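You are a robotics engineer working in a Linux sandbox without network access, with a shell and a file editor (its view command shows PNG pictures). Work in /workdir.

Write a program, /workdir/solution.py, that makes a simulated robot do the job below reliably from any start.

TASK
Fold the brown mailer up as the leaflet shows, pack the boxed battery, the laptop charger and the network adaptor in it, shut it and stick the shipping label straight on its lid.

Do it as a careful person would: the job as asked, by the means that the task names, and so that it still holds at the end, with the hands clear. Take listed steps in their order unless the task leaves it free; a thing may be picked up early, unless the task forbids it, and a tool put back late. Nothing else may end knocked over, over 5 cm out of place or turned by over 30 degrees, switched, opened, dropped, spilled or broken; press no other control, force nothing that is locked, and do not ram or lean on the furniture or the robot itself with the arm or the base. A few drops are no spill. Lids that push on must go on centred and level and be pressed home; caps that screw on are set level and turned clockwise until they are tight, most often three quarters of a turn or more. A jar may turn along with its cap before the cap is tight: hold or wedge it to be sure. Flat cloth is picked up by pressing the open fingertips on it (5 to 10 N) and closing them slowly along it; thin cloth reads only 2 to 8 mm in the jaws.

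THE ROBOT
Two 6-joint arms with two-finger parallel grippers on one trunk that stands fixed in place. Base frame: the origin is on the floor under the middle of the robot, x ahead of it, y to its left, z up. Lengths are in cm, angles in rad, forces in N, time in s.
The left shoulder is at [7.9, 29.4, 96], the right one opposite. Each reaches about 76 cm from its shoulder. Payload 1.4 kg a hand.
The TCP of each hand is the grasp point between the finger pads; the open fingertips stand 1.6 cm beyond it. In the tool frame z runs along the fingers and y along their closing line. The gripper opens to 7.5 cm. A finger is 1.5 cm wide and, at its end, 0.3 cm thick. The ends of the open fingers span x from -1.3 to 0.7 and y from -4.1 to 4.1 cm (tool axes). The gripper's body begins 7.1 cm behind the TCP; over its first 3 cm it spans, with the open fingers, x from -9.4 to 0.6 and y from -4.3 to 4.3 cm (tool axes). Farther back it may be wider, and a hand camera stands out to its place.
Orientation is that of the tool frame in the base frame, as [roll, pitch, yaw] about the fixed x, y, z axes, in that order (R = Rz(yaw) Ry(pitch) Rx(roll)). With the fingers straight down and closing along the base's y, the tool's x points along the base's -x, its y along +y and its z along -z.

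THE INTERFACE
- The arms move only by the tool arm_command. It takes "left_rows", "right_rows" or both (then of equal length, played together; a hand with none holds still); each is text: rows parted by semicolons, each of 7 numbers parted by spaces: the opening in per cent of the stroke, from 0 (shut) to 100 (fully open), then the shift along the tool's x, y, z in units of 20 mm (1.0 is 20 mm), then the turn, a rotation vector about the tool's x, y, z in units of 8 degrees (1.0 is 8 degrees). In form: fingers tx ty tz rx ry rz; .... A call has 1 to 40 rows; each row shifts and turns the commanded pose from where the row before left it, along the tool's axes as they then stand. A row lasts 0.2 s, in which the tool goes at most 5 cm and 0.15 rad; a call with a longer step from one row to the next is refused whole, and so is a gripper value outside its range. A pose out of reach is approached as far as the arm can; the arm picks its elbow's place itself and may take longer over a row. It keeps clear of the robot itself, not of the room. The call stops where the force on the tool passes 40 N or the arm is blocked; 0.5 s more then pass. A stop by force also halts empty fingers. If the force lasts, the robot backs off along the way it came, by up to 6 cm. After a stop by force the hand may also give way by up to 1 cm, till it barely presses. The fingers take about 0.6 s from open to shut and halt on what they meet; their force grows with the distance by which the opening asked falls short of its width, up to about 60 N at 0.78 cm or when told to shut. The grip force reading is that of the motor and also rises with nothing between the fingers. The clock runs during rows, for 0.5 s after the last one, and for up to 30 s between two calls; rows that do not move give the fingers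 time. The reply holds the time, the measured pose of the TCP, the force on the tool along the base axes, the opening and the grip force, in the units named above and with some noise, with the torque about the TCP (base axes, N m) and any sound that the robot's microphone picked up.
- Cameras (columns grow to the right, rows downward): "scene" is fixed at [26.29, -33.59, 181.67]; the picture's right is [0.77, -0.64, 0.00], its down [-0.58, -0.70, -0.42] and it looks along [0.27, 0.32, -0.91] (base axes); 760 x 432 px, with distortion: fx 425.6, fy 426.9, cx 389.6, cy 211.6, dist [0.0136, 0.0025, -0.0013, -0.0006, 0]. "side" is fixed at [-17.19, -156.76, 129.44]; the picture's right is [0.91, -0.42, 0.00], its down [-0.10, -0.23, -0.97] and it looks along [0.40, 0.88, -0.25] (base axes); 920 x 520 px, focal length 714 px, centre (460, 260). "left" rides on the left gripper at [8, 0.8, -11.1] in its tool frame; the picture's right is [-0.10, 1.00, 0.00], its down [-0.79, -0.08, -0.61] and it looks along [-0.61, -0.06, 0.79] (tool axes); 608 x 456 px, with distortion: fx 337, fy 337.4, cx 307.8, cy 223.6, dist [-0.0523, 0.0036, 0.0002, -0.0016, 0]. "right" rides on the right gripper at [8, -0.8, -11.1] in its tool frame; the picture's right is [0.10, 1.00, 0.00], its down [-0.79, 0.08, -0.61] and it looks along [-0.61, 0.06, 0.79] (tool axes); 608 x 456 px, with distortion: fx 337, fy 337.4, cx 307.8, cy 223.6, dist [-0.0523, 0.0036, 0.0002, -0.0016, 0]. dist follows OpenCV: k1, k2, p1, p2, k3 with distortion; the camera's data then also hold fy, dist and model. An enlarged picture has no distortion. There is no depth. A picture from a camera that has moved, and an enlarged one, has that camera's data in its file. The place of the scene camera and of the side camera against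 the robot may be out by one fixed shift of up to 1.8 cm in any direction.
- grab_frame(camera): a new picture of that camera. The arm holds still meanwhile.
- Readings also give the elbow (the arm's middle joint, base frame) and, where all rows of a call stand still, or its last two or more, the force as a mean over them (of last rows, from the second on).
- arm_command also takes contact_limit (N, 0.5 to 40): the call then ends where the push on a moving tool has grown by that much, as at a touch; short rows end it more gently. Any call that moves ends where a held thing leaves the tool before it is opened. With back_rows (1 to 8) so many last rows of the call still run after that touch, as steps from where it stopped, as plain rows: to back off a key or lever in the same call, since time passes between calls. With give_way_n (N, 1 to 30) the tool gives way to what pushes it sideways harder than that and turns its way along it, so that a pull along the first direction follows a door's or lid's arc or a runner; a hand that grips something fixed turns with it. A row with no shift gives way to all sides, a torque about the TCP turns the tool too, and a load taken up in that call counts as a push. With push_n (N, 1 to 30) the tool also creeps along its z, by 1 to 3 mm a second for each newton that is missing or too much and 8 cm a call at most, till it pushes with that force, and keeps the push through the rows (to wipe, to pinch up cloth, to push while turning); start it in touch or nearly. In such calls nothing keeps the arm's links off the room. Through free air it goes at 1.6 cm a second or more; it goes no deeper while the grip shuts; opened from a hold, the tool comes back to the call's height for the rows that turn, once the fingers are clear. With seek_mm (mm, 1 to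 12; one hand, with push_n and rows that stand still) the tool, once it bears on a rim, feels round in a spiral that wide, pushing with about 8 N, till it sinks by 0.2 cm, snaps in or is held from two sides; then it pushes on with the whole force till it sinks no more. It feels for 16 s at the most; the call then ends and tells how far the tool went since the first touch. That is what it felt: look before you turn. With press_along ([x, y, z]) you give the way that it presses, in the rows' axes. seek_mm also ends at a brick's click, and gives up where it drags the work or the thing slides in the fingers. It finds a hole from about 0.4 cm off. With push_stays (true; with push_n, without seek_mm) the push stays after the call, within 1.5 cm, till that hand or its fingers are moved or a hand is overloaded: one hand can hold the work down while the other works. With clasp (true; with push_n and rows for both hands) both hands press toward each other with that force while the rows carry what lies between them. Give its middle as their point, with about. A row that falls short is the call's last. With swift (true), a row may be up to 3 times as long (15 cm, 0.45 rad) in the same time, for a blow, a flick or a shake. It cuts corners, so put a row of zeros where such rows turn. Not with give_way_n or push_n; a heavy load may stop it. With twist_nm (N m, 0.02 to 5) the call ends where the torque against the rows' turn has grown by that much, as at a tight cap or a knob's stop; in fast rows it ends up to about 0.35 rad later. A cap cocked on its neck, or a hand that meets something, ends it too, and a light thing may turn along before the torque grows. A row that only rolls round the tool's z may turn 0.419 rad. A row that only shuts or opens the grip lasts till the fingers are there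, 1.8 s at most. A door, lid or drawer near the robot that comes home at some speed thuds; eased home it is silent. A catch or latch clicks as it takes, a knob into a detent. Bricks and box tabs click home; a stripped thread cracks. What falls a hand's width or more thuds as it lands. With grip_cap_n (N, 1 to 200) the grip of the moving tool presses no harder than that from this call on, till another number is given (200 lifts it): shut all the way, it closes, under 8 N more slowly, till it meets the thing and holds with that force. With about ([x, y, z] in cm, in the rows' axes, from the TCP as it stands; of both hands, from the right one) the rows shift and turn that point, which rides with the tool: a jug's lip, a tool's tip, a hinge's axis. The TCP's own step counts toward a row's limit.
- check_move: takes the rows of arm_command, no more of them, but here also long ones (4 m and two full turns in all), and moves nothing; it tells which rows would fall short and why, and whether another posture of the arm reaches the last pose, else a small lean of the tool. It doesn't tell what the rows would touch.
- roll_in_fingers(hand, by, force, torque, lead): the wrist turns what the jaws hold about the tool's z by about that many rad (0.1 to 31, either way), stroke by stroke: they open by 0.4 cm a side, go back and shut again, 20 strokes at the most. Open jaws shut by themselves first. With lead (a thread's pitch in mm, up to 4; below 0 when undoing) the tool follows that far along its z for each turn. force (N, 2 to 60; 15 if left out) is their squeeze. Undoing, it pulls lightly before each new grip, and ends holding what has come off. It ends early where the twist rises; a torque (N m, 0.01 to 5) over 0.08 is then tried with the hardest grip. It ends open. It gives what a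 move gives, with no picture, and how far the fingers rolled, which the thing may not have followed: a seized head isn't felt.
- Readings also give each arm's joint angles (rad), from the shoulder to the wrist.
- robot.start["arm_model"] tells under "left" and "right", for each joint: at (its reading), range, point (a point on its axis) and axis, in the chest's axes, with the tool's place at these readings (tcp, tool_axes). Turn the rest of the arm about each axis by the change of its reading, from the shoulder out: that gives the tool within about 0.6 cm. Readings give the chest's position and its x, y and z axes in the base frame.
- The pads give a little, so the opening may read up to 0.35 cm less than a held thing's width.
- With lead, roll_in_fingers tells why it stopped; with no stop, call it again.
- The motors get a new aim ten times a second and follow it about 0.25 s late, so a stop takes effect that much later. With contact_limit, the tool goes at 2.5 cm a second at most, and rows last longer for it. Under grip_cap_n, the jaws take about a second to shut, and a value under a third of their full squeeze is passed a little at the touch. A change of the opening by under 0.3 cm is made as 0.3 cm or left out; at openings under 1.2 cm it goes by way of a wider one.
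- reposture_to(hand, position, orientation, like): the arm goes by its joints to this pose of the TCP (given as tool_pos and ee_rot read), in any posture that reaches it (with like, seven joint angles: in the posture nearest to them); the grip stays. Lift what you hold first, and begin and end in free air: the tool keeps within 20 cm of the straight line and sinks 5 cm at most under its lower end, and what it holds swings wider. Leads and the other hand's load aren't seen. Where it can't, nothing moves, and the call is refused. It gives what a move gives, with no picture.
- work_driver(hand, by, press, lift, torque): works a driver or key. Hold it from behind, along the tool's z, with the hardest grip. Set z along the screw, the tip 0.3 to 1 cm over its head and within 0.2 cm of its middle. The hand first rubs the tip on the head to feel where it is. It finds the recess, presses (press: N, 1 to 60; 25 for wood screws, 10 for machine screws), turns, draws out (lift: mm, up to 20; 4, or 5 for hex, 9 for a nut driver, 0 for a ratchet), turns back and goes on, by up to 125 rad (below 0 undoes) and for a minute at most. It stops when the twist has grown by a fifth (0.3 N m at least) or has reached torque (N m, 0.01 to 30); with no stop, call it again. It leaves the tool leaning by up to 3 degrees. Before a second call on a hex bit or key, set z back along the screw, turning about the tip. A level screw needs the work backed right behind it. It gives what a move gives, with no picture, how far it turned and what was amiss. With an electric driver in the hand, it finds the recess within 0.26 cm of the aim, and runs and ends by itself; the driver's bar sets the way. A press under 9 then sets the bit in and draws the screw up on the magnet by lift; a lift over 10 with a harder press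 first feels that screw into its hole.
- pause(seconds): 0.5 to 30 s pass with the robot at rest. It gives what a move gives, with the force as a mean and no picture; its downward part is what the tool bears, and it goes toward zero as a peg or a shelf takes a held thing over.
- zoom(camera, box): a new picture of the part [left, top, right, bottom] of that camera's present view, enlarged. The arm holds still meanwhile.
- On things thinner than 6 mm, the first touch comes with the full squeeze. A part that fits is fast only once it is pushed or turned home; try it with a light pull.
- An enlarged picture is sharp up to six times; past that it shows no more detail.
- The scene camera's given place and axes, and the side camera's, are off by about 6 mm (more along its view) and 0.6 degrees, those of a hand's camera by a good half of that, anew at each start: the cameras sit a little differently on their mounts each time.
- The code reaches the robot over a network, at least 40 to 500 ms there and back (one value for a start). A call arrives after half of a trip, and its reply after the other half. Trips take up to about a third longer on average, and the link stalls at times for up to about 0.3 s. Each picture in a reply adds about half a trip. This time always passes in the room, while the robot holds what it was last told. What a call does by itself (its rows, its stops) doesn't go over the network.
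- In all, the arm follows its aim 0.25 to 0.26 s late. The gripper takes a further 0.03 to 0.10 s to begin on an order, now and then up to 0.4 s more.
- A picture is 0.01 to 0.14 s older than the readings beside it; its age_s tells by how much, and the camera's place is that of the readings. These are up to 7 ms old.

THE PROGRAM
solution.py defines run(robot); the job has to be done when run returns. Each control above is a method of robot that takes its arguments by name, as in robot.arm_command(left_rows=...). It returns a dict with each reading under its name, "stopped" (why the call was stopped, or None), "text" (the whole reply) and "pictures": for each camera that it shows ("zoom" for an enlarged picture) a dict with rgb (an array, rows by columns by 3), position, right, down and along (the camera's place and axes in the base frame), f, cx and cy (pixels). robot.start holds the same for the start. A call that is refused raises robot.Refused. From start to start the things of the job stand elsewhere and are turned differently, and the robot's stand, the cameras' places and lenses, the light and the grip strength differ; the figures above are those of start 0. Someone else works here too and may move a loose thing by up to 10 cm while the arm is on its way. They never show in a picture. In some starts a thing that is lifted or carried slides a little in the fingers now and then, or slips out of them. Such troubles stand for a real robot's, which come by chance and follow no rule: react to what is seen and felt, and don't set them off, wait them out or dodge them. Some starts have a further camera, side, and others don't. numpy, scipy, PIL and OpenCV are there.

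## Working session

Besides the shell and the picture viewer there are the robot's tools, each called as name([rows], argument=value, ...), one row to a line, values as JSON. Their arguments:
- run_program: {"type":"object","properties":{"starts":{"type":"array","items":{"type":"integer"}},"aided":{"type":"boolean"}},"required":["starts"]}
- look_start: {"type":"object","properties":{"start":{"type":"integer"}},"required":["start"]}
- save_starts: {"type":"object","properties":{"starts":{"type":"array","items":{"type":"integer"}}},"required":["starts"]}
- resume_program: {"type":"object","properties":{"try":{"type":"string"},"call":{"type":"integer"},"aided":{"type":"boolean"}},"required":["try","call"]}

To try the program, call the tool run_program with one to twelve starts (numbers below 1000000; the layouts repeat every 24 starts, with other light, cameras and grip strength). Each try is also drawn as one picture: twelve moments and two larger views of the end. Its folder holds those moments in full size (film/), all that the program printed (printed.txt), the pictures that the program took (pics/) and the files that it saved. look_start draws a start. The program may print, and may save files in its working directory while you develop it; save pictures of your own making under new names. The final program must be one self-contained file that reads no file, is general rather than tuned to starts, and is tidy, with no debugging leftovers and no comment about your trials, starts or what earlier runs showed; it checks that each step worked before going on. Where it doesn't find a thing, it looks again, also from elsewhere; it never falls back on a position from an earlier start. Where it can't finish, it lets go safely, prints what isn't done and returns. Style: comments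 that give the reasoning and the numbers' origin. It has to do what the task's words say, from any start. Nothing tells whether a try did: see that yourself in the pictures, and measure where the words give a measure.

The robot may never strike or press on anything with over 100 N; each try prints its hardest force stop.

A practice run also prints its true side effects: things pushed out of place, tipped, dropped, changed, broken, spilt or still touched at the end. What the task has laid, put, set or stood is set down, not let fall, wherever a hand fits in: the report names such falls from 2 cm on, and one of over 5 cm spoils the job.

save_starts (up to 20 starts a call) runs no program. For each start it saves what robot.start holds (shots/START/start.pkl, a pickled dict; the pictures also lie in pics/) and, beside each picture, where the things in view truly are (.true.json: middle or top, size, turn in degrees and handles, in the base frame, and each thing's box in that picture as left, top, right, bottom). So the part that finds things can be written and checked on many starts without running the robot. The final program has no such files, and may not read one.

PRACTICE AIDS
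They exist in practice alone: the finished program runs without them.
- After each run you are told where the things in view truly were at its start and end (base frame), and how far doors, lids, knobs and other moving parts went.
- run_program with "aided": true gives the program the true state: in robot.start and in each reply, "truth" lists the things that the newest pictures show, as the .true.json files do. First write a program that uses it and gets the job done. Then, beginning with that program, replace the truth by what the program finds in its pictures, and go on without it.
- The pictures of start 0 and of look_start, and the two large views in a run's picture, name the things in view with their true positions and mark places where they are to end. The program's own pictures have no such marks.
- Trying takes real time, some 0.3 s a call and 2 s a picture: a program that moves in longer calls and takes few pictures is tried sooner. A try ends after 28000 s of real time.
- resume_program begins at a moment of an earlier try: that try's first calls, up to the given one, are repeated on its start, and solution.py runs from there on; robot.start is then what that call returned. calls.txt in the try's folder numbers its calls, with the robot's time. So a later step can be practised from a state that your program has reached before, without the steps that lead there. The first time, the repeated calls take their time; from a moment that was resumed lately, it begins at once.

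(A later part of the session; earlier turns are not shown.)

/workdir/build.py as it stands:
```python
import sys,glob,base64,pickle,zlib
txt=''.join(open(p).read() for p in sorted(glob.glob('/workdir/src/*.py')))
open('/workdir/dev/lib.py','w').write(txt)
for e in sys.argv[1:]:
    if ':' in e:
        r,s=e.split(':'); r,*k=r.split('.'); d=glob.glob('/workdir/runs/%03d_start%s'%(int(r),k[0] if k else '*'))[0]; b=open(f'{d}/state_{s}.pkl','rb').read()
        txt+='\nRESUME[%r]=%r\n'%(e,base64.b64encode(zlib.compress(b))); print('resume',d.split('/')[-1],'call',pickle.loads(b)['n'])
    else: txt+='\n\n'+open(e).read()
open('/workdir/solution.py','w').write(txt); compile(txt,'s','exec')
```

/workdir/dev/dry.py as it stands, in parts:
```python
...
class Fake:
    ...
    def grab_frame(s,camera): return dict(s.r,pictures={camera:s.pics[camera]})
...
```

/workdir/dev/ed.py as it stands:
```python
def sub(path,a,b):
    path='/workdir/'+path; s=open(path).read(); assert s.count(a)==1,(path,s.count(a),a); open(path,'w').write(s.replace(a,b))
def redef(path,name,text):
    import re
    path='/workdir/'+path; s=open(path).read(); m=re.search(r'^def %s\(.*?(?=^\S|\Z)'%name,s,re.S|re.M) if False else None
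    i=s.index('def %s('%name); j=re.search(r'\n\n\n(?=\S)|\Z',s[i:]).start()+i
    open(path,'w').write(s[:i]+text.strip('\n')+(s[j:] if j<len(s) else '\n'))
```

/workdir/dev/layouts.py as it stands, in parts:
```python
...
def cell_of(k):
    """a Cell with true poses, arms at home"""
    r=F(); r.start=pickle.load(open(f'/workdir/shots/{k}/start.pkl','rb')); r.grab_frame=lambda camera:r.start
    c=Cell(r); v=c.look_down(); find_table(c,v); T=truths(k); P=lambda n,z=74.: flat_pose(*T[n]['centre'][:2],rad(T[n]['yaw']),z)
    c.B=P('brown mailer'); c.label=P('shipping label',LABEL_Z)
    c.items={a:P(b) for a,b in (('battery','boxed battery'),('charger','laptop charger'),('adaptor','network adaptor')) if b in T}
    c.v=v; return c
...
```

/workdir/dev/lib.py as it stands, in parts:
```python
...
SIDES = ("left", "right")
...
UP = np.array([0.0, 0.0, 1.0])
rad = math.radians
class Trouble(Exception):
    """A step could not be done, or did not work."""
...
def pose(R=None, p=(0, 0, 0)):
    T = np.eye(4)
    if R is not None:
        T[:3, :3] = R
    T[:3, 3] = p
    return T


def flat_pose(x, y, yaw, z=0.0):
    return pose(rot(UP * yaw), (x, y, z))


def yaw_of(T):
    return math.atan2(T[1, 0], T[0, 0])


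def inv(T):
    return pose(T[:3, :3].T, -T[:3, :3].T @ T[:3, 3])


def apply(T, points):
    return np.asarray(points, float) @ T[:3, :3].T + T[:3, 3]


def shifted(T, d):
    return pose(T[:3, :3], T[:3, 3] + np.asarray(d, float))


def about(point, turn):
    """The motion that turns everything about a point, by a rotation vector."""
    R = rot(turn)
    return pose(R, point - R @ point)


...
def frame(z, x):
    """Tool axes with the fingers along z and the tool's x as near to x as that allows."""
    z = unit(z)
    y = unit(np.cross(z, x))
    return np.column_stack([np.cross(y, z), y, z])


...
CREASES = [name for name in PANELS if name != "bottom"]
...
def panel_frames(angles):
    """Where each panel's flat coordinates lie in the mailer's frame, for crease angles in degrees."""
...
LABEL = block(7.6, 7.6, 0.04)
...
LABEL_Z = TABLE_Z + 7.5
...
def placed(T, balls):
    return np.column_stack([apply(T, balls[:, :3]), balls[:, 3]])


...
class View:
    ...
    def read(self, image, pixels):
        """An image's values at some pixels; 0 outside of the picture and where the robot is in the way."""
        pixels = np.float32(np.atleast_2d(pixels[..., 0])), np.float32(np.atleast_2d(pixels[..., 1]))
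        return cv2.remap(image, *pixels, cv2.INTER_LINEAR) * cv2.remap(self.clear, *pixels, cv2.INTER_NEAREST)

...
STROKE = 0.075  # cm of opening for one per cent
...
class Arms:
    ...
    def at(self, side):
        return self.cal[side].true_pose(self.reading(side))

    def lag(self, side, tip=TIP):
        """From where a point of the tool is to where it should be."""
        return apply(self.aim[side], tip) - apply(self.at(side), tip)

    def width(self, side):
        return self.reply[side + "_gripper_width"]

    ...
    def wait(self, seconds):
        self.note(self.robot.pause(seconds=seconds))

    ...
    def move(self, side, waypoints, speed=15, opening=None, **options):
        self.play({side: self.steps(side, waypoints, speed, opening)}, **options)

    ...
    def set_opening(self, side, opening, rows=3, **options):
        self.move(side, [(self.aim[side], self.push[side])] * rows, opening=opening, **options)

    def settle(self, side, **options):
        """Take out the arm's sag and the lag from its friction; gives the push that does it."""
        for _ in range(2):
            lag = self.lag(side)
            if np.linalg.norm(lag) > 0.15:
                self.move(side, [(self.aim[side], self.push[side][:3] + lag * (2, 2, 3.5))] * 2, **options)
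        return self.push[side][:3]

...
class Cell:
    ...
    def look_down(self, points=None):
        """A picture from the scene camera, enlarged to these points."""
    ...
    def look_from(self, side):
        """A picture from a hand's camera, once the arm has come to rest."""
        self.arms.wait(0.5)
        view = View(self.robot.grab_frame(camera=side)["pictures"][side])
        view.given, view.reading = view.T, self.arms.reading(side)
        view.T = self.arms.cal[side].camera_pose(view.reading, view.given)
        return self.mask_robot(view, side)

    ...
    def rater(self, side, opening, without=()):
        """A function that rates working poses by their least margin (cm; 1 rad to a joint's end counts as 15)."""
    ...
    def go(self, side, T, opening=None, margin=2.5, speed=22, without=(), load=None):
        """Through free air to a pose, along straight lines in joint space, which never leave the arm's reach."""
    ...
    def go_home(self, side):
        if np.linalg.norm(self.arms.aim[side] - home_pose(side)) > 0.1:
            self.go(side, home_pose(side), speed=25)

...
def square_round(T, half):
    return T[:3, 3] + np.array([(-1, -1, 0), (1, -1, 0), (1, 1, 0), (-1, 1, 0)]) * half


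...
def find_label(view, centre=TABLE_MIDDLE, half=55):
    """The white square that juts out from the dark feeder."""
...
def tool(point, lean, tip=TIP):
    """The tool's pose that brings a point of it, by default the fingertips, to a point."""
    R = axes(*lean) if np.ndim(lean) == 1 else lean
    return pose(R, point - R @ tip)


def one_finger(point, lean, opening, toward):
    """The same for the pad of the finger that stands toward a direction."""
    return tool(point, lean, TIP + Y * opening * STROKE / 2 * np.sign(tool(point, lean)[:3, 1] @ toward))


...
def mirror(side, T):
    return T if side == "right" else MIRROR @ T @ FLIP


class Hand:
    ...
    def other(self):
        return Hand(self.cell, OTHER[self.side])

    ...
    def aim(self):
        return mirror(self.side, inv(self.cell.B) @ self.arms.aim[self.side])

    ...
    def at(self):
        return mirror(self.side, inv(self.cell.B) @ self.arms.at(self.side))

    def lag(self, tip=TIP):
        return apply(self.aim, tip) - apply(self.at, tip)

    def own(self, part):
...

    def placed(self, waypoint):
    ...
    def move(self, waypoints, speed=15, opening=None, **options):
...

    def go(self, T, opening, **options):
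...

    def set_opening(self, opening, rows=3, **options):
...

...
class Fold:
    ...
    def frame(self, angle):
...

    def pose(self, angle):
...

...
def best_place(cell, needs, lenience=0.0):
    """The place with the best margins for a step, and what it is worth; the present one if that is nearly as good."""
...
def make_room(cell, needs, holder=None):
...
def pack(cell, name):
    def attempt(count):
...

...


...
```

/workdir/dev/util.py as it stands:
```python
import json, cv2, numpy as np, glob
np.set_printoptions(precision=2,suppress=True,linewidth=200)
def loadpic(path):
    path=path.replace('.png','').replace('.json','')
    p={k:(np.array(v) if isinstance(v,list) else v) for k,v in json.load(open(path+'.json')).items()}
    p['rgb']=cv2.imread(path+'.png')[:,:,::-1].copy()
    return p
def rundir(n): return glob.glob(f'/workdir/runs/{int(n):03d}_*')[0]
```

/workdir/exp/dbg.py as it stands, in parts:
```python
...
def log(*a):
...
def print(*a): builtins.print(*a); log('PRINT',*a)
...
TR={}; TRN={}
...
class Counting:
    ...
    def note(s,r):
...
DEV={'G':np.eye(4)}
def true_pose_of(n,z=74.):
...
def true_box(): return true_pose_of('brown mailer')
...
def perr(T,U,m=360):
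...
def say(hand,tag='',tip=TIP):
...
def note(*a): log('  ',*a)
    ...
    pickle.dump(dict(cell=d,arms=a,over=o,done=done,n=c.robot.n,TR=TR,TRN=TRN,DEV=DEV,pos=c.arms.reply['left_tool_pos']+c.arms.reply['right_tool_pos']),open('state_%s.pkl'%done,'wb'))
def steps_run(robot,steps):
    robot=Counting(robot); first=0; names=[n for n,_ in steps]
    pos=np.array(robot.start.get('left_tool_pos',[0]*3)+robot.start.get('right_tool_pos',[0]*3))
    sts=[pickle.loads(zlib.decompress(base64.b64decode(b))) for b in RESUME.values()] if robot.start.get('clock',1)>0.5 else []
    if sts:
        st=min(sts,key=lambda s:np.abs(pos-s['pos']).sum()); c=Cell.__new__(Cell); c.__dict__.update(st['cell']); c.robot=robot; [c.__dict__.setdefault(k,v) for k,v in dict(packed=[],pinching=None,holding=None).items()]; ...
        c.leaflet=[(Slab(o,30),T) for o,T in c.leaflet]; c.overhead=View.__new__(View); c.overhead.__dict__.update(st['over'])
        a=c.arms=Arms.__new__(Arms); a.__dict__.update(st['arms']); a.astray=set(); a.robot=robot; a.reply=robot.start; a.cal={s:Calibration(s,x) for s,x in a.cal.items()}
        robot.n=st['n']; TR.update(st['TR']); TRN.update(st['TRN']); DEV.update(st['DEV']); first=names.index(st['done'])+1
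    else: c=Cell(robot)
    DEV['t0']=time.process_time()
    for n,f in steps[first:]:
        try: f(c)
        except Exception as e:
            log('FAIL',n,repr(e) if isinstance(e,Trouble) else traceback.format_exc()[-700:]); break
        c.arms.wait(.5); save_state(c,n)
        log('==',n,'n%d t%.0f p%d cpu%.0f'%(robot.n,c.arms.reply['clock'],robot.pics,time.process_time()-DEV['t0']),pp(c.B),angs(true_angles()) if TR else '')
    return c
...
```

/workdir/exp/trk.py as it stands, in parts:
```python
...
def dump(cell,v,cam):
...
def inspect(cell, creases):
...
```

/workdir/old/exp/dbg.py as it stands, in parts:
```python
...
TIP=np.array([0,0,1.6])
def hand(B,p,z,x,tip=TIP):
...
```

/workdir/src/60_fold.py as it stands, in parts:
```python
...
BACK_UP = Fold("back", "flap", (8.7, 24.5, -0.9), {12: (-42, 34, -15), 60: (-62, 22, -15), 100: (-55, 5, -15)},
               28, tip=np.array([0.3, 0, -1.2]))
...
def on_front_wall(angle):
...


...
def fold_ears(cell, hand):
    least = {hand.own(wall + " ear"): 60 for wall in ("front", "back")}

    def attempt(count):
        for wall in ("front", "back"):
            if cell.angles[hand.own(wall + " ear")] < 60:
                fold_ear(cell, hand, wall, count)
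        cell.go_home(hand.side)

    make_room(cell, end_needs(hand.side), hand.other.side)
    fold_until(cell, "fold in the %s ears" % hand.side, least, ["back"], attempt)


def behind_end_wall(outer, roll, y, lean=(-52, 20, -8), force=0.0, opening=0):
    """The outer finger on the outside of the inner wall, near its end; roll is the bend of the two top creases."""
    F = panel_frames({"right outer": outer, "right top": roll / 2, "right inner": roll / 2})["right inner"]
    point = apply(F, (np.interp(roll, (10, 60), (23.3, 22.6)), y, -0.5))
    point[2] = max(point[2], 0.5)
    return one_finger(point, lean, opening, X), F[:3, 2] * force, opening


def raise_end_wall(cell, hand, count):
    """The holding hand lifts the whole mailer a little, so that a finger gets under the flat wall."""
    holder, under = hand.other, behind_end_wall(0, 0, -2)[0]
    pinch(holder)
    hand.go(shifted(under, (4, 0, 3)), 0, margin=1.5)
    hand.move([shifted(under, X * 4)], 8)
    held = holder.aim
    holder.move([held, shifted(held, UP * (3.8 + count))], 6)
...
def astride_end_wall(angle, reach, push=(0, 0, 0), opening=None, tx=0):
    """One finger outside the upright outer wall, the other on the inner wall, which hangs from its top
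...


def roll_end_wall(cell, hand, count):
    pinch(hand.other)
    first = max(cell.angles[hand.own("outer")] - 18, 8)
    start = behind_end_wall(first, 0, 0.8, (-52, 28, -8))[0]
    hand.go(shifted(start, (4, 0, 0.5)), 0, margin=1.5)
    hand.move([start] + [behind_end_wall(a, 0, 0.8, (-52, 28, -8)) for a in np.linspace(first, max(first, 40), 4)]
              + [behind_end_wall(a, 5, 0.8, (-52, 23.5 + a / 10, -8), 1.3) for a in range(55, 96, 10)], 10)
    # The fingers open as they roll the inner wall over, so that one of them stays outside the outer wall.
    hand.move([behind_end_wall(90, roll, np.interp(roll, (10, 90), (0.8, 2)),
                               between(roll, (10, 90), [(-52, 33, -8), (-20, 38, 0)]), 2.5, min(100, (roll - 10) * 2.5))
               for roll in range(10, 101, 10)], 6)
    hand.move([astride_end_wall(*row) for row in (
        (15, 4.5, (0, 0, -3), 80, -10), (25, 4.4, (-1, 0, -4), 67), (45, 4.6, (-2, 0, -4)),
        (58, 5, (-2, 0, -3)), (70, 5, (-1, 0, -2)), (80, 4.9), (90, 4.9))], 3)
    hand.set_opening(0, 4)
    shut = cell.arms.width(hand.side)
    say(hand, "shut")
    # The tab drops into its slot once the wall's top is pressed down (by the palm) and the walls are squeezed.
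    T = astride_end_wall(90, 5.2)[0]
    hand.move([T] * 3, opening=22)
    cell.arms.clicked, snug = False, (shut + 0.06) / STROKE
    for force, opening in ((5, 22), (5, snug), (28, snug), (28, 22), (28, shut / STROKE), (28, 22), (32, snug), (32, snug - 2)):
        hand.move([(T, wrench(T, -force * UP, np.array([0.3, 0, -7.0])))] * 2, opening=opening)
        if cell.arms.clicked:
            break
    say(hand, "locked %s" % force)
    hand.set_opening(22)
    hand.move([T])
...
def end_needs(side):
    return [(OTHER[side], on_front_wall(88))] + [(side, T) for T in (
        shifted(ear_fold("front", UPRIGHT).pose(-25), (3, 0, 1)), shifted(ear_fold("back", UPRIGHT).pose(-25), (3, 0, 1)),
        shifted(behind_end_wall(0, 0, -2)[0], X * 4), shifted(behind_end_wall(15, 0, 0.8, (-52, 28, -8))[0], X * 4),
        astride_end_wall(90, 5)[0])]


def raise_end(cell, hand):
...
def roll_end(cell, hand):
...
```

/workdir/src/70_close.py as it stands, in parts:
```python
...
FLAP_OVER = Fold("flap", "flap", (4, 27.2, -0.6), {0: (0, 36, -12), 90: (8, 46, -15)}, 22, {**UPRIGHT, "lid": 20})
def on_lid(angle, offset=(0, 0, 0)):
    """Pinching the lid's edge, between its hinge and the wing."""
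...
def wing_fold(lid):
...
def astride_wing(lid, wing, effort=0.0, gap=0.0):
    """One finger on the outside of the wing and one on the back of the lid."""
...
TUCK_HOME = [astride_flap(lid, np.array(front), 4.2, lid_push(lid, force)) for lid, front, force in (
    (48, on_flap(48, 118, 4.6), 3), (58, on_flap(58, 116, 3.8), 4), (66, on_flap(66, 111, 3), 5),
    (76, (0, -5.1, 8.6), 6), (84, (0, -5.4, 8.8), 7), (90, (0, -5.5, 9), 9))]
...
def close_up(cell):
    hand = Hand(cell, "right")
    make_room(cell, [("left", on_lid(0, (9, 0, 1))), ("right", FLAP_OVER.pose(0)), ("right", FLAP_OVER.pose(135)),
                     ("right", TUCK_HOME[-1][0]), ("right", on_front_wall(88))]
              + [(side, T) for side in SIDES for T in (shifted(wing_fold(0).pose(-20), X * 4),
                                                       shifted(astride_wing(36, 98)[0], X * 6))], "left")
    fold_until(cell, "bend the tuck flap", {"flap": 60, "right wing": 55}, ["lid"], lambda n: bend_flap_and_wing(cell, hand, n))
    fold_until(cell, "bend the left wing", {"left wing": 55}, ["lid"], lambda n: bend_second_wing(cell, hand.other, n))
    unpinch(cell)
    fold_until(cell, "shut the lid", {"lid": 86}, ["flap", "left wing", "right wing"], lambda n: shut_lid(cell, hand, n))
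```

```bash
cd /workdir; cat > src/80_label.py <<'E'


# ---------------------------------------------------------------------------
# Leaflet step 10: the label
# ---------------------------------------------------------------------------
PEEL_EDGE = -1.27  # in the label's frame; the label juts out by 2.5 cm
LABEL_PLACE = pose(p=(1.5, 0, 7.45))  # on the lid, as the leaflet draws it
TWIST = np.linspace(-20, 20, 5)


def on_label(x, skew):
    """The pads 1.3 cm deep on the label's free strip, turned in their own plane."""
    point = np.array([x, -3.15, 0])
    return about(point, UP * rad(skew)) @ tool(point, (0, 90, 90)) @ pose(p=UP * 0.7)


def bent_up(pitch, y=PEEL_EDGE):
    return about(np.array([0, y, 0]), -X * rad(pitch))


def label_approach(cell):
    """The pitch and skew to take the label with: as flat and as straight as the arm allows."""
    rate = cell.rater("right", 25, ["label", "mailer"])

    def worth(choice):
        pitch, skew = choice
        poses = [cell.label @ bent_up(pitch) @ on_label(0.3, skew + turn) @ pose(p=-UP * back)
                 for turn, back in ((TWIST[0], 3), (TWIST[-1], 0))]
        return min(rate(poses), 1.2) - 0.02 * abs(skew - 5) - 0.06 * pitch

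    return max(itertools.product((10, 14, 18, 22), range(-30, 31, 5)), key=worth)


def label_needs(cell):
    skew = label_approach(cell)[1]
    return [("right", LABEL_PLACE @ bent_up(pitch) @ on_label(0, skew + turn) @ pose(p=-UP * back))
            for pitch, turn, back in ((30, -10, 0), (30, 15, 0), (58, 0, 5))]


def take_label(cell, count):
    """A straight pull does not free the label; a pinch that twists while it lifts peels it off.
    Gives the hand's pose in the label's frame."""
    arms, (pitch, skew) = cell.arms, label_approach(cell)
    cell.go("right", cell.label @ bent_up(30) @ on_label(0, skew) @ pose(p=(2, 0, -7)), 25)
    L = find_label(cell.look_from("right"), cell.label[:2, 3], 2)
    if L is None:
        raise Trouble("the label is not where it was")
    note("label", pitch, skew, perr(L, true_pose_of("label")))
    # The finger's slanting back edge should sweep over the free strip's left third during the twist.
    x = min(1.3 * math.tan(rad(42 - skew)) - 0.7, 2) + (0, 0.5, -0.3, 0.9, 0.2, -0.6)[count % 6]
    first = L @ bent_up(pitch) @ on_label(x, skew + TWIST[0])
    cell.go("right", first @ pose(p=-UP * 3), 25, margin=1.5, speed=10)
    push = np.clip(arms.settle("right"), -4, 4)
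    arms.move("right", [(first, push)] * 2, 5)
    arms.set_opening("right", 0, 5, grip_cap_n=200)
    for turn in TWIST:
        G = on_label(x, skew + turn)
        arms.move("right", [(L @ bent_up(pitch) @ G, push + UP * 4)] * 2, 4)
        lift = apply(inv(L) @ arms.at("right"), TIP)[2]
        note("  twist", "%.1f" % x, turn, apply(inv(L) @ arms.at("right"), TIP), arms.width("right"))
        if lift > 2:
            break
    # If the label is still on the feeder, it holds the hand back.
    arms.move("right", [(shifted(arms.aim["right"], L[:3, :3] @ (0, -0.5, 1)), push + UP * 4)] * 2, 4)
    if apply(inv(L) @ arms.at("right"), TIP)[2] > 2.4:
        arms.move("right", [shifted(arms.aim["right"], L[:3, :3] @ (0, -2, 7))], 6)
        return on_label(x, skew + turn - 12)
    T = L @ bent_up(pitch) @ G
    arms.move("right", [(T, push), (T, push), (T, push, 25), (T, push), T @ pose(p=-UP * 6)], 5)
    return None


def stick_label(cell, G):
    arms, place = cell.arms, cell.B @ LABEL_PLACE
    # Held straight, the label comes down far edge first, so that is where it has to be aimed.
    cell.go("right", shifted(place @ bent_up(25, 3.8) @ G, UP * 3), speed=12, margin=7, without=["mailer"])
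    G = label_in_hand(cell, G)
    touching = place @ bent_up(25, 3.8) @ G
    arms.move("right", [shifted(touching, UP * 2)], 5)
    push = arms.settle("right")
    arms.move("right", [(touching, push)] + [(shifted(place @ bent_up(pitch) @ G, UP * 0.3), push)
                                             for pitch in (30, 40, 50, 58)], 4)
    T = place @ bent_up(58) @ G
    arms.move("right", [(T, push), (T, -7 * UP)], 3)
    arms.wait(2)
    off = shifted(T, T[:3, 1] * np.sign(T[2, 1]) * 0.4)
    arms.move("right", [T, (off, None, 14), off, off])
    arms.move("right", [off @ pose(p=-UP * 5)], 3)


def press_label(cell, place):
    for x, y in itertools.product((0, -2.5, 2.5), (2.5, 0, -2.6)):
        T = place @ tool((x, y, 0), (-15, 10, 45))
        cell.arms.move("right", [shifted(T, UP * 2), T, (T, -9 * UP), (T, -9 * UP), T, shifted(T, UP * 2)], 8, 0)
E
cat > dev/e1.py <<'E'
from ed import *
redef('src/60_fold.py','behind_end_wall','''
def behind_end_wall(outer, roll, y, lean=(-52, 20, -8), force=0.0, opening=0):
    """The inner finger on the outside of the inner wall, near its end; roll is the bend of the two top creases."""
    F = panel_frames({"right outer": outer, "right top": roll / 2, "right inner": roll / 2})["right inner"]
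    point = apply(F, (np.interp(roll, (10, 60), (23.3, 22.6)), y, -0.5))
    point[2] = max(point[2], 0.5)
    return one_finger(point, lean, opening, -X), F[:3, 2] * force, opening


def rolling(outer, roll, force=0.0):
    """The fingers open as they roll the inner wall over, so that one of them stays outside the outer wall."""
    share, upright = np.interp(roll, (10, 90), (0, 1)), np.interp(outer, (45, 90), (0, 1))
    return behind_end_wall(outer, roll, 0.8 + 1.2 * share, (-52 + 32 * share * upright, 28 + 5 * (upright + share), 8 * share - 8),
                           force, np.clip((roll - 10) * 2.5, 0, 100))
''')
s=open('/workdir/src/60_fold.py').read(); i=s.index('    first = max(cell.angles[hand.own("outer")] - 18, 8)'); j=s.index('    hand.move([astride_end_wall(*row)')
s=s[:i]+'''    # After a first go the wall stands partly rolled.
    first = max(cell.angles[hand.own("outer")] - 22, 8)
    rolled = np.clip(cell.angles[hand.own("top")] + cell.angles[hand.own("inner")] - 15, 0, 100)
    start, _, opening = rolling(first, rolled)
    hand.go(shifted(start, (4, 0, 0.5) if rolled < 30 else start[:3, 2] * -4), opening, margin=1.5)
    hand.move([rolling(a, rolled) for a in np.linspace(first, max(first, 40), 4)]
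              + [rolling(a, max(rolled, 5), 1.3) for a in range(55, 96, 10)], 10)
    hand.move([rolling(90, roll, 2.5) for roll in np.linspace(max(rolled, 10), 100, 10)], 6)
'''+s[j:]
open('/workdir/src/60_fold.py','w').write(s)
sub('src/60_fold.py','''    say(hand, "shut")
''','''    say(hand, "shut")
    if not 0.5 < shut < 1.6 or np.linalg.norm(hand.lag()) > 2:
        raise Trouble("the end wall is not between the fingers")
''')
sub('src/60_fold.py','shifted(behind_end_wall(15, 0, 0.8, (-52, 28, -8))[0], X * 4),\n        astride_end_wall(90, 5)[0])]','shifted(rolling(15, 0)[0], X * 4), astride_end_wall(90, 5)[0])]')
sub('src/60_fold.py','''    make_room(cell, end_needs(hand.side), hand.other.side)
    if cell.angles["back"] < 76:
''','''    leaning = [(hand.side, T) for T in (shifted(BACK_UP.pose(50), X * 7), BACK_UP.pose(100)) if cell.angles["back"] < 76]
    make_room(cell, end_needs(hand.side) + leaning, hand.other.side)
    if leaning:
''')
sub('src/70_close.py','''                     ("right", TUCK_HOME[-1][0]), ("right", on_front_wall(88))]
''','''                     ("right", TUCK_HOME[-1][0]), ("right", on_front_wall(88))] + label_needs(cell)
''')
sub('src/80_label.py','margin=7, without=["mailer"])','load=placed(inv(G), np.column_stack([LABEL.rim, np.ones(len(LABEL.rim))])))')
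E
cd dev; python3 e1.py; cd ..; cat > exp/a.py <<'E'
L_,R_=(lambda c:Hand(c,'left')),(lambda c:Hand(c,'right'))
def true_label():
    t=TR['shipping label']; return t
def label_in_hand(c,G):
    H=c.arms.at('right'); v=c.look_down(square_round(H@inv(G),9)); t=TR['shipping label']
    cen=apply(inv(H)@DEV['G'],t['centre']); dy=t['yaw']+math.degrees(yaw_of(DEV['G'])-yaw_of(H@inv(G)))
    log('  held',apply(G,cen),t['tilt'],'dyaw %.1f'%dy, t.get('size'))
    pickle.dump(dict(view=dump(c,v,'scene'),at=H,t=t,gauge=DEV['G'],G=G,B=c.B),open('label_%04d.pkl'%c.robot.n,'wb'))
    d=apply(G,cen); return inv(flat_pose(d[0],d[1],rad(((dy+45)%90-45)*.9)))@G
def d_take(c):
    for k in range(6):
        c.grip=take_label(c,k)
        if c.grip is not None: return
    raise Trouble('stuck')
def d_stick(c):
    P=c.B@LABEL_PLACE; stick_label(c,c.grip); c.go_home('right'); inspect(c,[]); c.go('right',P@tool((0,2.5,2),(-15,10,45)),0); press_label(c,P); c.go_home('right'); inspect(c,['lid']); t=TR['shipping label']
    log('  label',apply(inv(true_box())@DEV['G'],t['centre']),'%.1f'%(t['yaw']-TR['brown mailer']['yaw']),t['tilt'],np.array(t['foot_top_z'])-74)
STEPS=[('cal',d_cal),('place',place_blank),('walls',fold_walls),('ears1',lambda c:fold_ears(c,L_(c))),('ears2',lambda c:fold_ears(c,R_(c))),
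 ('up1',lambda c:raise_end(c,R_(c))),('up2',lambda c:raise_end(c,L_(c))),('roll1',lambda c:roll_end(c,L_(c))),('roll2',lambda c:roll_end(c,R_(c))),
 ('bend',open_wide),('pack1',lambda c:pack(c,'battery')),('pack2',lambda c:pack(c,'charger')),('pack3',lambda c:pack(c,'adaptor')),('close',close_up),('take',d_take),('stick',d_stick)]
def run(robot):
    c=steps_run(robot,STEPS,dict(hands=2,peek=0))
E
python3 - <<'E'
import sys; sys.path.insert(0,'/workdir/dev')
from ed import *
sub('exp/dbg.py','def steps_run(robot,steps):','def steps_run(robot,steps,dev={}):')
sub('exp/dbg.py',"    DEV['t0']=time.process_time()","    DEV['t0']=time.process_time(); DEV.update(dev)")
E
python3 build.py exp/dbg.py exp/trk.py exp/a.py 94.3:up2 94.0:up2; cat > dev/t1.py <<'E'
from layouts import *
for k in range(24):
    c=cell_of(k)
    for s in SIDES: c.arms.reply=dict(c.arms.reply)
    p,s=label_approach(c); rate=c.rater('right',25,['label','mailer']); c.angles.update({n:90 for n in CREASES}); c.angles.update(lid=0,flap=0); c.angles['left wing']=c.angles['right wing']=0
    needs=[("left", on_lid(0, (9, 0, 1))), ("right", FLAP_OVER.pose(0)), ("right", FLAP_OVER.pose(135)),("right", TUCK_HOME[-1][0]), ("right", on_front_wall(88))] + label_needs(c)+ [(side, T) for side in SIDES for T in (shifted(wing_fold(0).pose(-20), X * 4),shifted(astride_wing(36, 98)[0], X * 6))]
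    c.B=flat_pose(60,0,0,74); c.B,w=best_place(c,needs); c.items={}
    m=[f([c.label@bent_up(p)@on_label(.3,s+t)@pose(p=-UP*b) for t,b in ((-20,3),(20,0))]) for f in (rate,c.rater('right',25,['label']))]
    print(k,'feeder %.0f %.0f %.0f'%(*c.label[:2,3],math.degrees(yaw_of(c.label))),p,s,np.round(m,1),'box %.0f %.0f %.0f'%(*c.B[:2,3],math.degrees(yaw_of(c.B))),'%.1f'%w)
E
dev/py dev/t1.py
```

```text
resume 094_start3 call 337
resume 094_start0 call 504
0 feeder 70 -27 -128 10 5 [ 3.5 -0.9] box 40 0 -89 3.0
1 feeder 55 -39 -70 22 -15 [1.6 1.6] box 40 0 -89 3.0
2 feeder 65 -32 -76 10 5 [1.3 1.3] box 40 0 -89 3.0
3 feeder 47 -37 -77 22 -25 [-0. -0.] box 40 2 -82 2.9
4 feeder 58 -30 -102 14 -5 [ 1.2 -2. ] box 40 0 -89 3.0
5 feeder 55 -40 -96 18 5 [2.2 2.2] box 40 0 -89 3.0
6 feeder 64 -38 -79 14 5 [2.7 2.7] box 42 0 -89 3.0
7 feeder 68 -27 -126 10 5 [ 3.5 -1.7] box 42 0 -89 3.0
8 feeder 53 -28 -69 22 0 [1.3 1.3] box 38 0 -96 2.9
9 feeder 54 -37 -91 18 0 [1.7 1.7] box 40 2 -89 2.9
10 feeder 62 -24 -93 10 5 [ 1.  -2.4] box 40 0 -89 3.0
11 feeder 43 -39 -81 22 -25 [-2.3 -2.3] box 42 0 -82 2.9
12 feeder 66 -36 -115 10 5 [ 3.3 -0.1] box 40 0 -89 3.0
13 feeder 55 -45 -94 18 5 [1.5 1.5] box 40 0 -89 3.0
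14 feeder 56 -30 -108 18 5 [ 1.6 -1.3] box 40 0 -96 3.0
15 feeder 46 -30 -97 22 -30 [1.5 0.3] box 45 2 -75 2.9
16 feeder 43 -46 -65 10 10 [-1.6 -1.6] box 40 0 -89 3.0
17 feeder 45 -29 -65 22 -25 [-1.9 -1.9] box 45 5 -75 2.8
18 feeder 35 -38 -115 22 -30 [-2.8 -2.8] box 40 0 -82 2.9
19 feeder 60 -41 -73 18 -5 [1.6 1.6] box 40 0 -89 3.0
20 feeder 56 -42 -63 22 -25 [0.7 0.7] box 40 0 -89 3.0
21 feeder 70 -31 -102 10 5 [ 3.5 -1.3] box 45 0 -89 2.9
22 feeder 48 -42 -56 10 5 [-2.1 -2.1] box 40 0 -96 3.0
23 feeder 37 -46 -94 18 30 [-4.2 -4.2] box 42 0 -89 3.0
```

```bash
cd /workdir; cat > dev/t1.py <<'E'
from layouts import *
for k in range(24):
    c=cell_of(k); c.items={}; out=[]; c.B=flat_pose(41,4,rad(-90),74); c.angles.update({n:90 for n in CREASES})
    rate=c.rater('right',30,['label'])
    for p in (10,20,30,40,50,60):
        ok=[s for s in range(-60,61,10) if rate([c.label@bent_up(p)@on_label(.3,s+t)@pose(p=-UP*b) for t,b in ((-20,3),(20,0))])>.8]
        out.append('%d:%s'%(p,'%d..%d'%(ok[0],ok[-1]) if ok else '-'))
    print(k,'%.0f %.0f %.0f'%(*c.label[:2,3],math.degrees(yaw_of(c.label))),*out)
E
dev/py dev/t1.py
```

```text
0 70 -27 -128 10:10..60 20:10..60 30:20..60 40:20..60 50:30..60 60:40..60
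1 55 -39 -70 10:- 20:-50..-30 30:-50..-20 40:-50..-30 50:-50..-30 60:-50..-40
2 65 -32 -76 10:-40..20 20:-50..10 30:-50..10 40:-50..0 50:-50..0 60:-50..0
3 47 -37 -77 10:- 20:- 30:-50..-20 40:-50..-20 50:-50..-20 60:-50..-20
4 58 -30 -102 10:-30..-20 20:-30..50 30:-30..50 40:-30..50 50:-30..50 60:-20..50
5 55 -40 -96 10:- 20:-50..20 30:-50..20 40:-50..20 50:-50..20 60:-50..20
6 64 -38 -79 10:-40..20 20:-50..10 30:-50..0 40:-50..0 50:-50..0 60:-50..-10
7 68 -27 -126 10:0..60 20:10..60 30:10..60 40:20..60 50:20..60 60:30..60
8 53 -28 -69 10:- 20:-50..-20 30:-50..0 40:-50..-10 50:-50..-10 60:-50..-10
9 54 -37 -91 10:- 20:-50..20 30:-50..20 40:-50..10 50:-50..10 60:-50..10
10 62 -24 -93 10:0..20 20:-30..50 30:-30..50 40:-30..50 50:-20..50 60:-10..50
11 43 -39 -81 10:- 20:- 30:- 40:-50..-20 50:-50..-20 60:-50..-20
12 66 -36 -115 10:-20..60 20:-20..60 30:-10..60 40:-10..60 50:0..60 60:10..60
13 55 -45 -94 10:- 20:-50..10 30:-50..10 40:-50..0 50:-50..0 60:-50..0
14 56 -30 -108 10:- 20:-30..60 30:-30..60 40:-30..60 50:-20..60 60:-20..60
15 46 -30 -97 10:- 20:- 30:-30..-20 40:-30..30 50:-30..30 60:-30..30
16 43 -46 -65 10:- 20:- 30:- 40:- 50:- 60:-
17 45 -29 -65 10:- 20:- 30:- 40:-50..-20 50:-50..-20 60:-50..-20
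18 35 -38 -115 10:- 20:- 30:- 40:-40..-30 50:-40..20 60:-40..20
19 60 -41 -73 10:- 20:-50..-10 30:-50..-20 40:-50..-20 50:-50..-30 60:-50..-30
20 56 -42 -63 10:- 20:- 30:-50..-40 40:-50..-50 50:- 60:-
21 70 -31 -102 10:-20..60 20:-20..60 30:-20..60 40:-10..50 50:0..50 60:10..50
22 48 -42 -56 10:- 20:- 30:- 40:- 50:- 60:-
23 37 -46 -94 10:- 20:- 30:- 40:-30..-30 50:-50..-20 60:-50..-20
```

```bash
cd /workdir; for r in 095 096 097 098 099 100; do dev/log 260 . $r | cut -c1-260 | head -14; done
```

```text
## 095_start12
0.1 -0.1 -0.4 [66.3, -35.6, 81.5] y-115 t0 [81.5, 81.6]
-2.6 1.5 0 [-2.6 -2.2 0.6] [-2.6 -2.5 0.7] [-2.6 -2.4 0.9] 0.0 [66.3, -35.6, 82.2] y-115 t0 [81.5, 82.9]
3.0 1.3 20 [2.7 -1.7 1.9] [2.8 -2.6 1] [2.8 -2.6 1.2] 0.0 [66.5, -35.7, 82.2] y-115 t0 [81.5, 82.9]
0.4 0.7 0 [0.2 -2.8 1.1] [0.2 -2.9 1.1] [0.1 -2.8 1.2] 0.01 [66.4, -35.7, 82.2] y-115 t0 [81.4, 82.9]
0.0 0.7 20 [0.1 -3 1] [-0 -3 1.1] [0 -2.8 1.3] 0.0 [66.4, -35.7, 82.2] y-115 t0 [81.4, 82.9]
== lab n114 t176 p5 cpu0 52.1 8.6 109 
## 096_start12
[(0, np.float64(1.3)), (5, np.float64(1.7)), (10, np.float64(2.1)), (15, np.float64(2.5)), (20, np.float64(2.9)), (30, np.float64(3.5))]
0.1 -0.1 -0.3 [66.3, -35.6, 81.5] y-115 t0 [81.5, 81.6]
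[0.2 -1.7 0.4] [0.2 -1.7 0.1]
(0, -3, 0) [0 -1.8 0] 0.02 [66.3, -35.6, 81.6] y-115 t0 [81.5, 81.7]
(0, -8, 0) [0 -1.8 -0] 0.02 [66.3, -35.6, 81.6] y-115 t0 [81.5, 81.7]
(0, -8, 5) [-0 -1.8 0.2] 0.02 [66.3, -35.6, 81.6] y-115 t0 [81.5, 81.7]
(0, 0, 8) [0.2 -1.6 0.5] 0.02 [66.3, -35.5, 81.6] y-115 t0 [81.5, 81.7]
clock: 141.5
left_tool_pos: [27.28, 18.1, 97.22]
left_ee_rot: [-3.128, 0.203, -3.102]
left_contact_force: [-1.3, -0.2, -0.7]
left_mean force: [-1.14, 0.89, -0.59]
left_ft_torque: [-0.04, 0.0, -0.02]
## 097_start12
up [0.1 -1.6 0.5] 0.02 [66.3, -35.6, 81.9] y-115 t0 [81.5, 82.3]
 off [0.3 -4.6 0.2] 2.22 [66.3, -35.6, 81.5] y-115 t0 [81.5, 81.6]
back [0 -1.9 0.2] 0.02 [66.3, -35.6, 81.9] y-115 t0 [81.5, 82.3]
 off [0.3 -4.6 0.5] 2.22 [66.3, -35.6, 81.5] y-115 t0 [81.5, 81.6]
8 [0.1 -1.7 0.3] 0.02 [66.3, -35.6, 81.9] y-115 t0 [81.5, 82.3]
3 [0.1 -1.7 0.3] 0.02 [66.3, -35.6, 81.9] y-115 t0 [81.5, 82.3]
200 [0.1 -1.7 0.3] 0.02 [66.3, -35.6, 81.9] y-115 t0 [81.5, 82.3]
1 [0.1 -1.7 0.3] 0.02 [66.3, -35.6, 81.9] y-115 t0 [81.5, 82.3]
200 [0.1 -1.7 0.3] 0.02 [66.3, -35.6, 81.9] y-115 t0 [81.5, 82.3]
 off [0.4 -4.7 0.4] 2.22 [66.3, -35.6, 81.5] y-115 t0 [81.5, 81.6]
(1, 0, 0) [0.2 -1.8 0.3] 0.03 [66.3, -35.6, 81.9] y-115 t0 [81.5, 82.3]
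(0, 1, 0) [0.4 -2 0.2] 0.03 [66.0, -35.5, 81.9] y-113 t0 [81.5, 82.3]
(0, 0, 1) [0.4 -2 0.3] 0.03 [66.0, -35.5, 81.9] y-113 t0 [81.5, 82.2]
## 098_start12
(0.5, 1.15) [0.4 -1.9 1.7]0.00 [0.3 -1.7 1.9]0.00 [0.2 -1.6 2]0.00 [0.2 -1.6 2.1]0.00 [0.2 -1.5 2.2]0.00 [0 -1.6 2.4]0.00
20 [0 -1.6 2.4] 0.0 [66.3, -35.6, 81.5] y-115 t0 [81.5, 81.6]
(0.25, 1.15) [0.1 -2 1.9]0.00 [0.2 -1.7 2.1]0.00 [0.2 -1.8 2]0.00 [0 -1.6 2.2]0.00 [0.1 -1.6 2.3]0.00 [0.1 -1.6 2.3]0.00
20 [0.1 -1.6 2.3] 0.0 [66.3, -35.6, 81.5] y-115 t0 [81.5, 81.6]
(0, 1.15) [-0.2 -1.9 1.8]0.00 [-0.4 -1.7 2.2]0.00 [-0.5 -1.7 2.1]0.00 [-0.5 -1.7 2.3]0.00
12 [-0.5 -1.7 2.3] 0.0 [66.3, -35.6, 81.5] y-115 t0 [81.4, 81.6]
(-0.25, 1.15) [-0.5 -1.9 1.9]0.00 [-0.7 -1.6 2.3]0.00
4 [-0.7 -1.6 2.3] 0.0 [66.3, -35.6, 81.5] y-115 t0 [81.5, 81.6]
(-0.5, 1.15) [-0.4 -2.2 1.2]0.00 [-0.6 -2 1.7]0.00 [-0.6 -1.9 1.7]0.00 [-0.7 -1.8 1.7]0.00 [-0.7 -1.7 1.9]0.00 [-0.8 -1.7 1.9]0.00 [-1 -1.6 2.1]0.00
26 [-1 -1.6 2.1] 0.0 [66.3, -35.6, 81.5] y-115 t0 [81.5, 81.6]
(-0.75, 1.15) [-0.8 -2 1.6]0.00 [-0.9 -1.8 1.8]0.00 [-0.8 -1.7 1.9]0.00 [-0.8 -1.7 1.8]0.00 [-0.8 -1.7 1.9]0.00 [-0.8 -1.7 2.1]0.00 [-1 -1.6 2.3]0.00
26 [-1 -1.6 2.3] 0.0 [66.3, -35.6, 81.5] y-115 t0 [81.5, 81.6]
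== lab n156 t219 p7 cpu1 52.1 8.6 109 
## 099_start12
(0.3, 1.3, 10) [0.4 -2.5 0.2] [0.3 -2.5 0.4]0.03 [0.3 -2.3 0.4]0.03 [0.2 -2.2 0.4]0.03 [0.2 -2.3 0.5]0.03 [-0.3 -2 2.5]0.03
25 [-0.3 -2 2.5] 0.03 [66.5, -35.5, 84.1] y-112 t6 [83.6, 84.7]
FAIL lab Trouble('free')
## 100_start12
(0.1, 1.2, 10, (22, 22)) [-0.2 -2.7 0.3] [-0.2 -2.6 0.6]0.02 [-0.2 -2.6 0.5]0.02
22 [-0.2 -2.6 0.5] 0.02 [66.3, -35.6, 81.8] y-115 t0 [81.5, 82.0]
(0.1, 0.9, 10, (22, 22)) [-0.6 -2.5 3.1] [-1.1 -1.8 7.7]0.00
22 [-1.1 -1.8 7.7] 0.0 [66.3, -35.6, 81.5] y-115 t0 [81.5, 81.6]
(0.4, 0.9, 10, (0, 0)) [0.3 -3 0.3] [0.4 -3 0.6]0.01 [0.4 -3 0.6]0.01
0 [0.4 -3 0.6] 0.01 [66.3, -35.6, 81.8] y-115 t0 [81.5, 82.0]
(1, 1.3, 10, (-10, 0, 10, 20, 30)) [0.9 -2.4 0.3] [0.9 -2.4 0.4]0.03 [1.2 -2.4 0.4]0.03 [0.4 -1.8 4]0.03
10 [0.4 -1.8 4] 0.03 [66.9, -35.3, 85.5] y-108 t6 [84.9, 86.2]
FAIL lab Trouble('free')
```

```bash
cd /workdir; cat > dev/t1.py <<'E'
from layouts import *
def rng(ok):
    if not ok: return '-'
    g=[[ok[0]]]
    for a in ok[1:]:
        if a-g[-1][-1]>5: g.append([])
        g[-1].append(a)
    g=max(g,key=len); return '%d..%d'%(g[0],g[-1])
for k in (0,1,3,8,11,15,16,17,18,19,20,22,23):
    c=cell_of(k); c.items={}; out=[]; c.B=flat_pose(41,4,rad(-90),74); c.angles.update({n:90 for n in CREASES})
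    for side,flip in (('right',0),('right',1),('left',0),('left',1)):
      rate=c.rater(side,30,['label']); out.append('|')
      for p in (25,40,55):
        out.append(rng([a for a in range(-90,91,5) if rate([c.label@bent_up(p)@on_label(1.5*(1-2*flip),a)@flat_pose(0,0,math.pi*flip)@pose(p=-UP*b) for b in (2,0)])>.5]))
    print(k,'%.0f %.0f %.0f'%(*c.label[:2,3],math.degrees(yaw_of(c.label))),*out)
E
dev/py dev/t1.py
```

```text
0 70 -27 -128 | -10..90 -5..90 10..90 | 10..50 30..50 - | - - - | - - -
1 55 -39 -70 | -50..0 -50..-10 -50..-15 | -80..40 -85..40 -85..35 | - - - | - - -
3 47 -37 -77 | -50..-40 -50..0 -50..0 | -10..30 -75..35 -75..45 | - - - | -90..-70 -90..-70 -90..-75
8 53 -28 -69 | -50..15 -50..10 -50..10 | -75..50 -70..50 -70..50 | - - - | -80..-50 -85..-50 -90..-55
11 43 -39 -81 | -50..-50 -50..0 -50..0 | 0..50 -70..50 -70..50 | - - - | -90..-70 -90..-70 -90..-75
15 46 -30 -97 | -50..-15 -50..45 -50..45 | 25..50 -25..50 -25..50 | -50..-20 - - | -80..-20 -85..-25 -90..-40
16 43 -46 -65 | - - - | -30..25 -45..30 -60..30 | - - - | - - -
17 45 -29 -65 | - -50..0 -50..0 | 0..50 -70..50 -70..50 | - - - | -90..-45 -90..-50 -90..-50
18 35 -38 -115 | -50..-45 -50..-10 -50..40 | - 35..35 -15..50 | -50..-50 -50..-35 - | -85..-35 -85..-30 -90..-50
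19 60 -41 -73 | -50..5 -50..0 -50..-5 | -90..35 -90..35 -85..25 | - - - | - - -
20 56 -42 -63 | -50..-15 -50..-30 - | -55..30 -80..25 -85..20 | - - - | - - -
22 48 -42 -56 | -30..-30 - - | -40..25 -50..25 -75..25 | - - - | - - -
23 37 -46 -94 | - -15..0 -50..0 | 5..50 -20..50 -65..50 | - - - | - - -
```

```bash
cd /workdir; cat > dev/e1.py <<'E'
from ed import *
P='src/80_label.py'
redef(P,'on_label','''
def on_label(x, skew, way):
    """The pads 1.3 cm deep on the label's free strip, turned in their own plane; the camera stands toward one way."""
    point = np.array([x, -3.15, 0])
    return mirror(way, about(point, UP * rad(skew)) @ tool(point, (0, 90, 90)) @ pose(p=UP * 0.7))
''')
redef(P,'label_approach','''
def label_approach(cell):
    """The pitch, skew and way round to take the label with: as flat and as straight as the arm allows."""
    rate = cell.rater("right", 50, ["label", "mailer"])

    def worth(choice):
        pitch, skew, way = choice
        poses = [cell.label @ bent_up(pitch) @ on_label(0.3, skew + turn, way) @ pose(p=-UP * back)
                 for turn, back in ((TWIST[0], 3), (TWIST[-1], 0))]
        return min(rate(poses), 1.2) - 0.02 * abs(skew - 5) - 0.02 * pitch

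    return max(itertools.product(range(15, 56, 5), range(-20, 31, 5), SIDES), key=worth)
''')
redef(P,'label_needs','''
def label_needs(cell):
    _, skew, way = label_approach(cell)
    return [("right", LABEL_PLACE @ bent_up(pitch) @ on_label(0, skew + turn, way) @ pose(p=-UP * back))
            for pitch, turn, back in ((30, -10, 0), (30, 10, 0), (58, 0, 5))]
''')
redef(P,'take_label','''
def take_label(cell, count):
    """A straight pull does not free the label; a pinch that twists while it lifts peels it off.
    Gives the hand's pose in the label's frame."""
    arms, (pitch, skew, way) = cell.arms, label_approach(cell)
    cell.go("right", cell.label @ bent_up(max(pitch, 30)) @ on_label(0, skew, way) @ pose(p=(2, 0, -7)), 50)
    L = find_label(cell.look_from("right"), cell.label[:2, 3], 2)
    if L is None:
        raise Trouble("the label is not where it was")
    note("label", pitch, skew, way, perr(L, true_pose_of("label")))
    # The finger's slanting back edge should sweep over the free strip's outer third during the twist.
    x = min(1.3 * math.tan(rad(42 - skew)) - 0.7, 2) + (0.2, 0.7, -0.2, 1.1, 0.4, -0.6)[count % 6]
    first = L @ bent_up(pitch) @ on_label(x, skew + TWIST[0], way)

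    def closing(angle, play=0.0):
        # The glue keeps the strip's edge from sliding on the lower pad, so the hand draws back as the strip bends up.
        return (first @ pose(p=UP * STRIP * (1 - math.cos(rad(angle)))), push,
                2 * (STRIP * math.sin(rad(angle)) + play) / STROKE)

    push = None
    around, _, opening = closing(pitch, 0.9)
    cell.go("right", around @ pose(p=-UP * 3), opening, margin=1.5, speed=10)
    push = np.clip(arms.settle("right"), -4, 4)
    arms.move("right", [(around, push)] * 2, 5)
    note("  at", apply(inv(L) @ arms.at("right"), TIP), arms.lag("right") @ L[:3, :3])
    arms.move("right", [closing(angle) for angle in range(pitch, 19, -10)] + [(first, push)], 4)
    arms.set_opening("right", 0, 5, grip_cap_n=200)
    note("  shut", apply(inv(L) @ arms.at("right"), TIP), arms.width("right"))
    for turn in TWIST:
        T = L @ bent_up(pitch) @ on_label(x, skew + turn, way)
        arms.move("right", [(shifted(T, UP), push + UP * 2)] * 2, 4)
        note("  twist", "%.1f" % x, turn, apply(inv(L) @ arms.at("right"), TIP), "%.1f" % arms.lag("right")[2], arms.width("right"))
        # As long as the label is on the feeder, it holds the hand down.
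        if arms.lag("right")[2] < 0:
            arms.move("right", [shifted(T, L[:3, :3] @ (0, -2, 9))], 6)
            return on_label(x, skew + turn - 12, way)
    arms.move("right", [(T, push), (T, push), (T, push, opening), (T, push), T @ pose(p=-UP * 6)], 5)
    return None
''')
sub(P,'''PEEL_EDGE = -1.27  # in the label's frame; the label juts out by 2.5 cm
''','''PEEL_EDGE, STRIP = -1.27, 2.53  # in the label's frame, and by how much the label juts out over it
''')
E
cd dev; python3 e1.py; cd ..; cat > exp/l.py <<'E'
def lab():
    t=TR['shipping label']; return '%s y%.0f t%.0f %s'%(t['centre'],t['yaw'],t['tilt'],t['foot_top_z'])
def d_lab(c):
    c.label=true_pose_of('label',LABEL_Z)
    for k in range(4):
        G=take_label(c,k); c.robot.grab_frame(camera='right'); log('result',G is not None,lab())
        if TR['shipping label']['centre'][2]>83: break
    c.look_down(square_round(c.arms.at('right'),12))
def run(robot): steps_run(robot,[('cal',d_cal),('lab',d_lab)])
E
python3 build.py exp/dbg.py exp/trk.py exp/l.py 94.3:cal 94.18:cal; cat > dev/t1.py <<'E'
from layouts import *
for k in range(24):
    c=cell_of(k); p,s,w=label_approach(c); c.angles.update({n:90 for n in CREASES}); c.items={}; sh=dict(c.angles); c.angles.update(lid=0,flap=0); c.angles['left wing']=c.angles['right wing']=0
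    needs=[("left", on_lid(0, (9, 0, 1))), ("right", FLAP_OVER.pose(0)), ("right", FLAP_OVER.pose(135)),("right", TUCK_HOME[-1][0]), ("right", on_front_wall(88))] + label_needs(c)+ [(side, T) for side in SIDES for T in (shifted(wing_fold(0).pose(-20), X * 4),shifted(astride_wing(36, 98)[0], X * 6))]
    c.B=flat_pose(60,0,0,74); c.B,wo=best_place(c,needs); c.angles=sh
    m=[f([c.label@bent_up(p)@on_label(.3,s+t,w)@pose(p=-UP*b) for t,b in ((-20,3),(20,0))]) for f in (c.rater('right',50,['label','mailer']),c.rater('right',50,['label']))]
    print(k,p,s,w[0],np.round(m,1),'box %.0f %.0f %.0f'%(*c.B[:2,3],math.degrees(yaw_of(c.B))),'%.1f'%wo,end=' | ' if k%2==0 else '\n')
E
dev/py dev/t1.py
```

```text
resume 094_start3 call 61
resume 094_start18 call 79
0 15 10 r [4.5 4.5] box 40 0 -89 3.0 | 1 15 5 l [1.1 1.1] box 44 2 -68 2.5
2 15 5 l [4.5 4.5] box 44 2 -68 2.5 | 3 30 5 l [1.2 1.2] box 44 2 -68 2.5
4 15 5 r [1.2 1.2] box 40 0 -89 3.0 | 5 20 5 l [3.1 3.1] box 44 2 -68 2.5
6 15 5 l [4.1 4.1] box 45 2 -68 2.2 | 7 15 5 r [4.6 4.5] box 42 0 -89 3.0
8 25 5 l [3.9 3.9] box 45 5 -68 1.8 | 9 20 5 l [2. 2.] box 44 2 -68 2.5
10 15 5 l [ 3.1 -0.2] box 44 -2 -75 1.6 | 11 40 5 l [2.7 2.7] box 44 2 -68 2.5
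12 15 5 l [3.4 3.4] box 44 2 -68 2.5 | 13 20 5 l [3.1 3.1] box 44 2 -68 2.5
14 20 5 l [2. 2.] box 44 2 -68 2.5 | 15 35 5 l [2. 2.] box 44 2 -68 2.5
16 20 10 l [1.8 1.8] box 45 2 -68 2.0 | 17 20 -15 l [1.5 1.5] box 42 5 -68 2.8
18 50 5 r [1.5 1.5] box 40 0 -89 3.0 | 19 15 5 l [3.2 3.2] box 44 2 -68 2.5
20 15 5 l [3.7 3.7] box 44 2 -68 2.5 | 21 15 5 l [4.6 4.6] box 45 -2 -75 1.6
22 15 5 l [2.7 2.7] box 44 2 -68 2.5 | 23 40 5 l [1.5 1.5] box 44 2 -68 2.5
```

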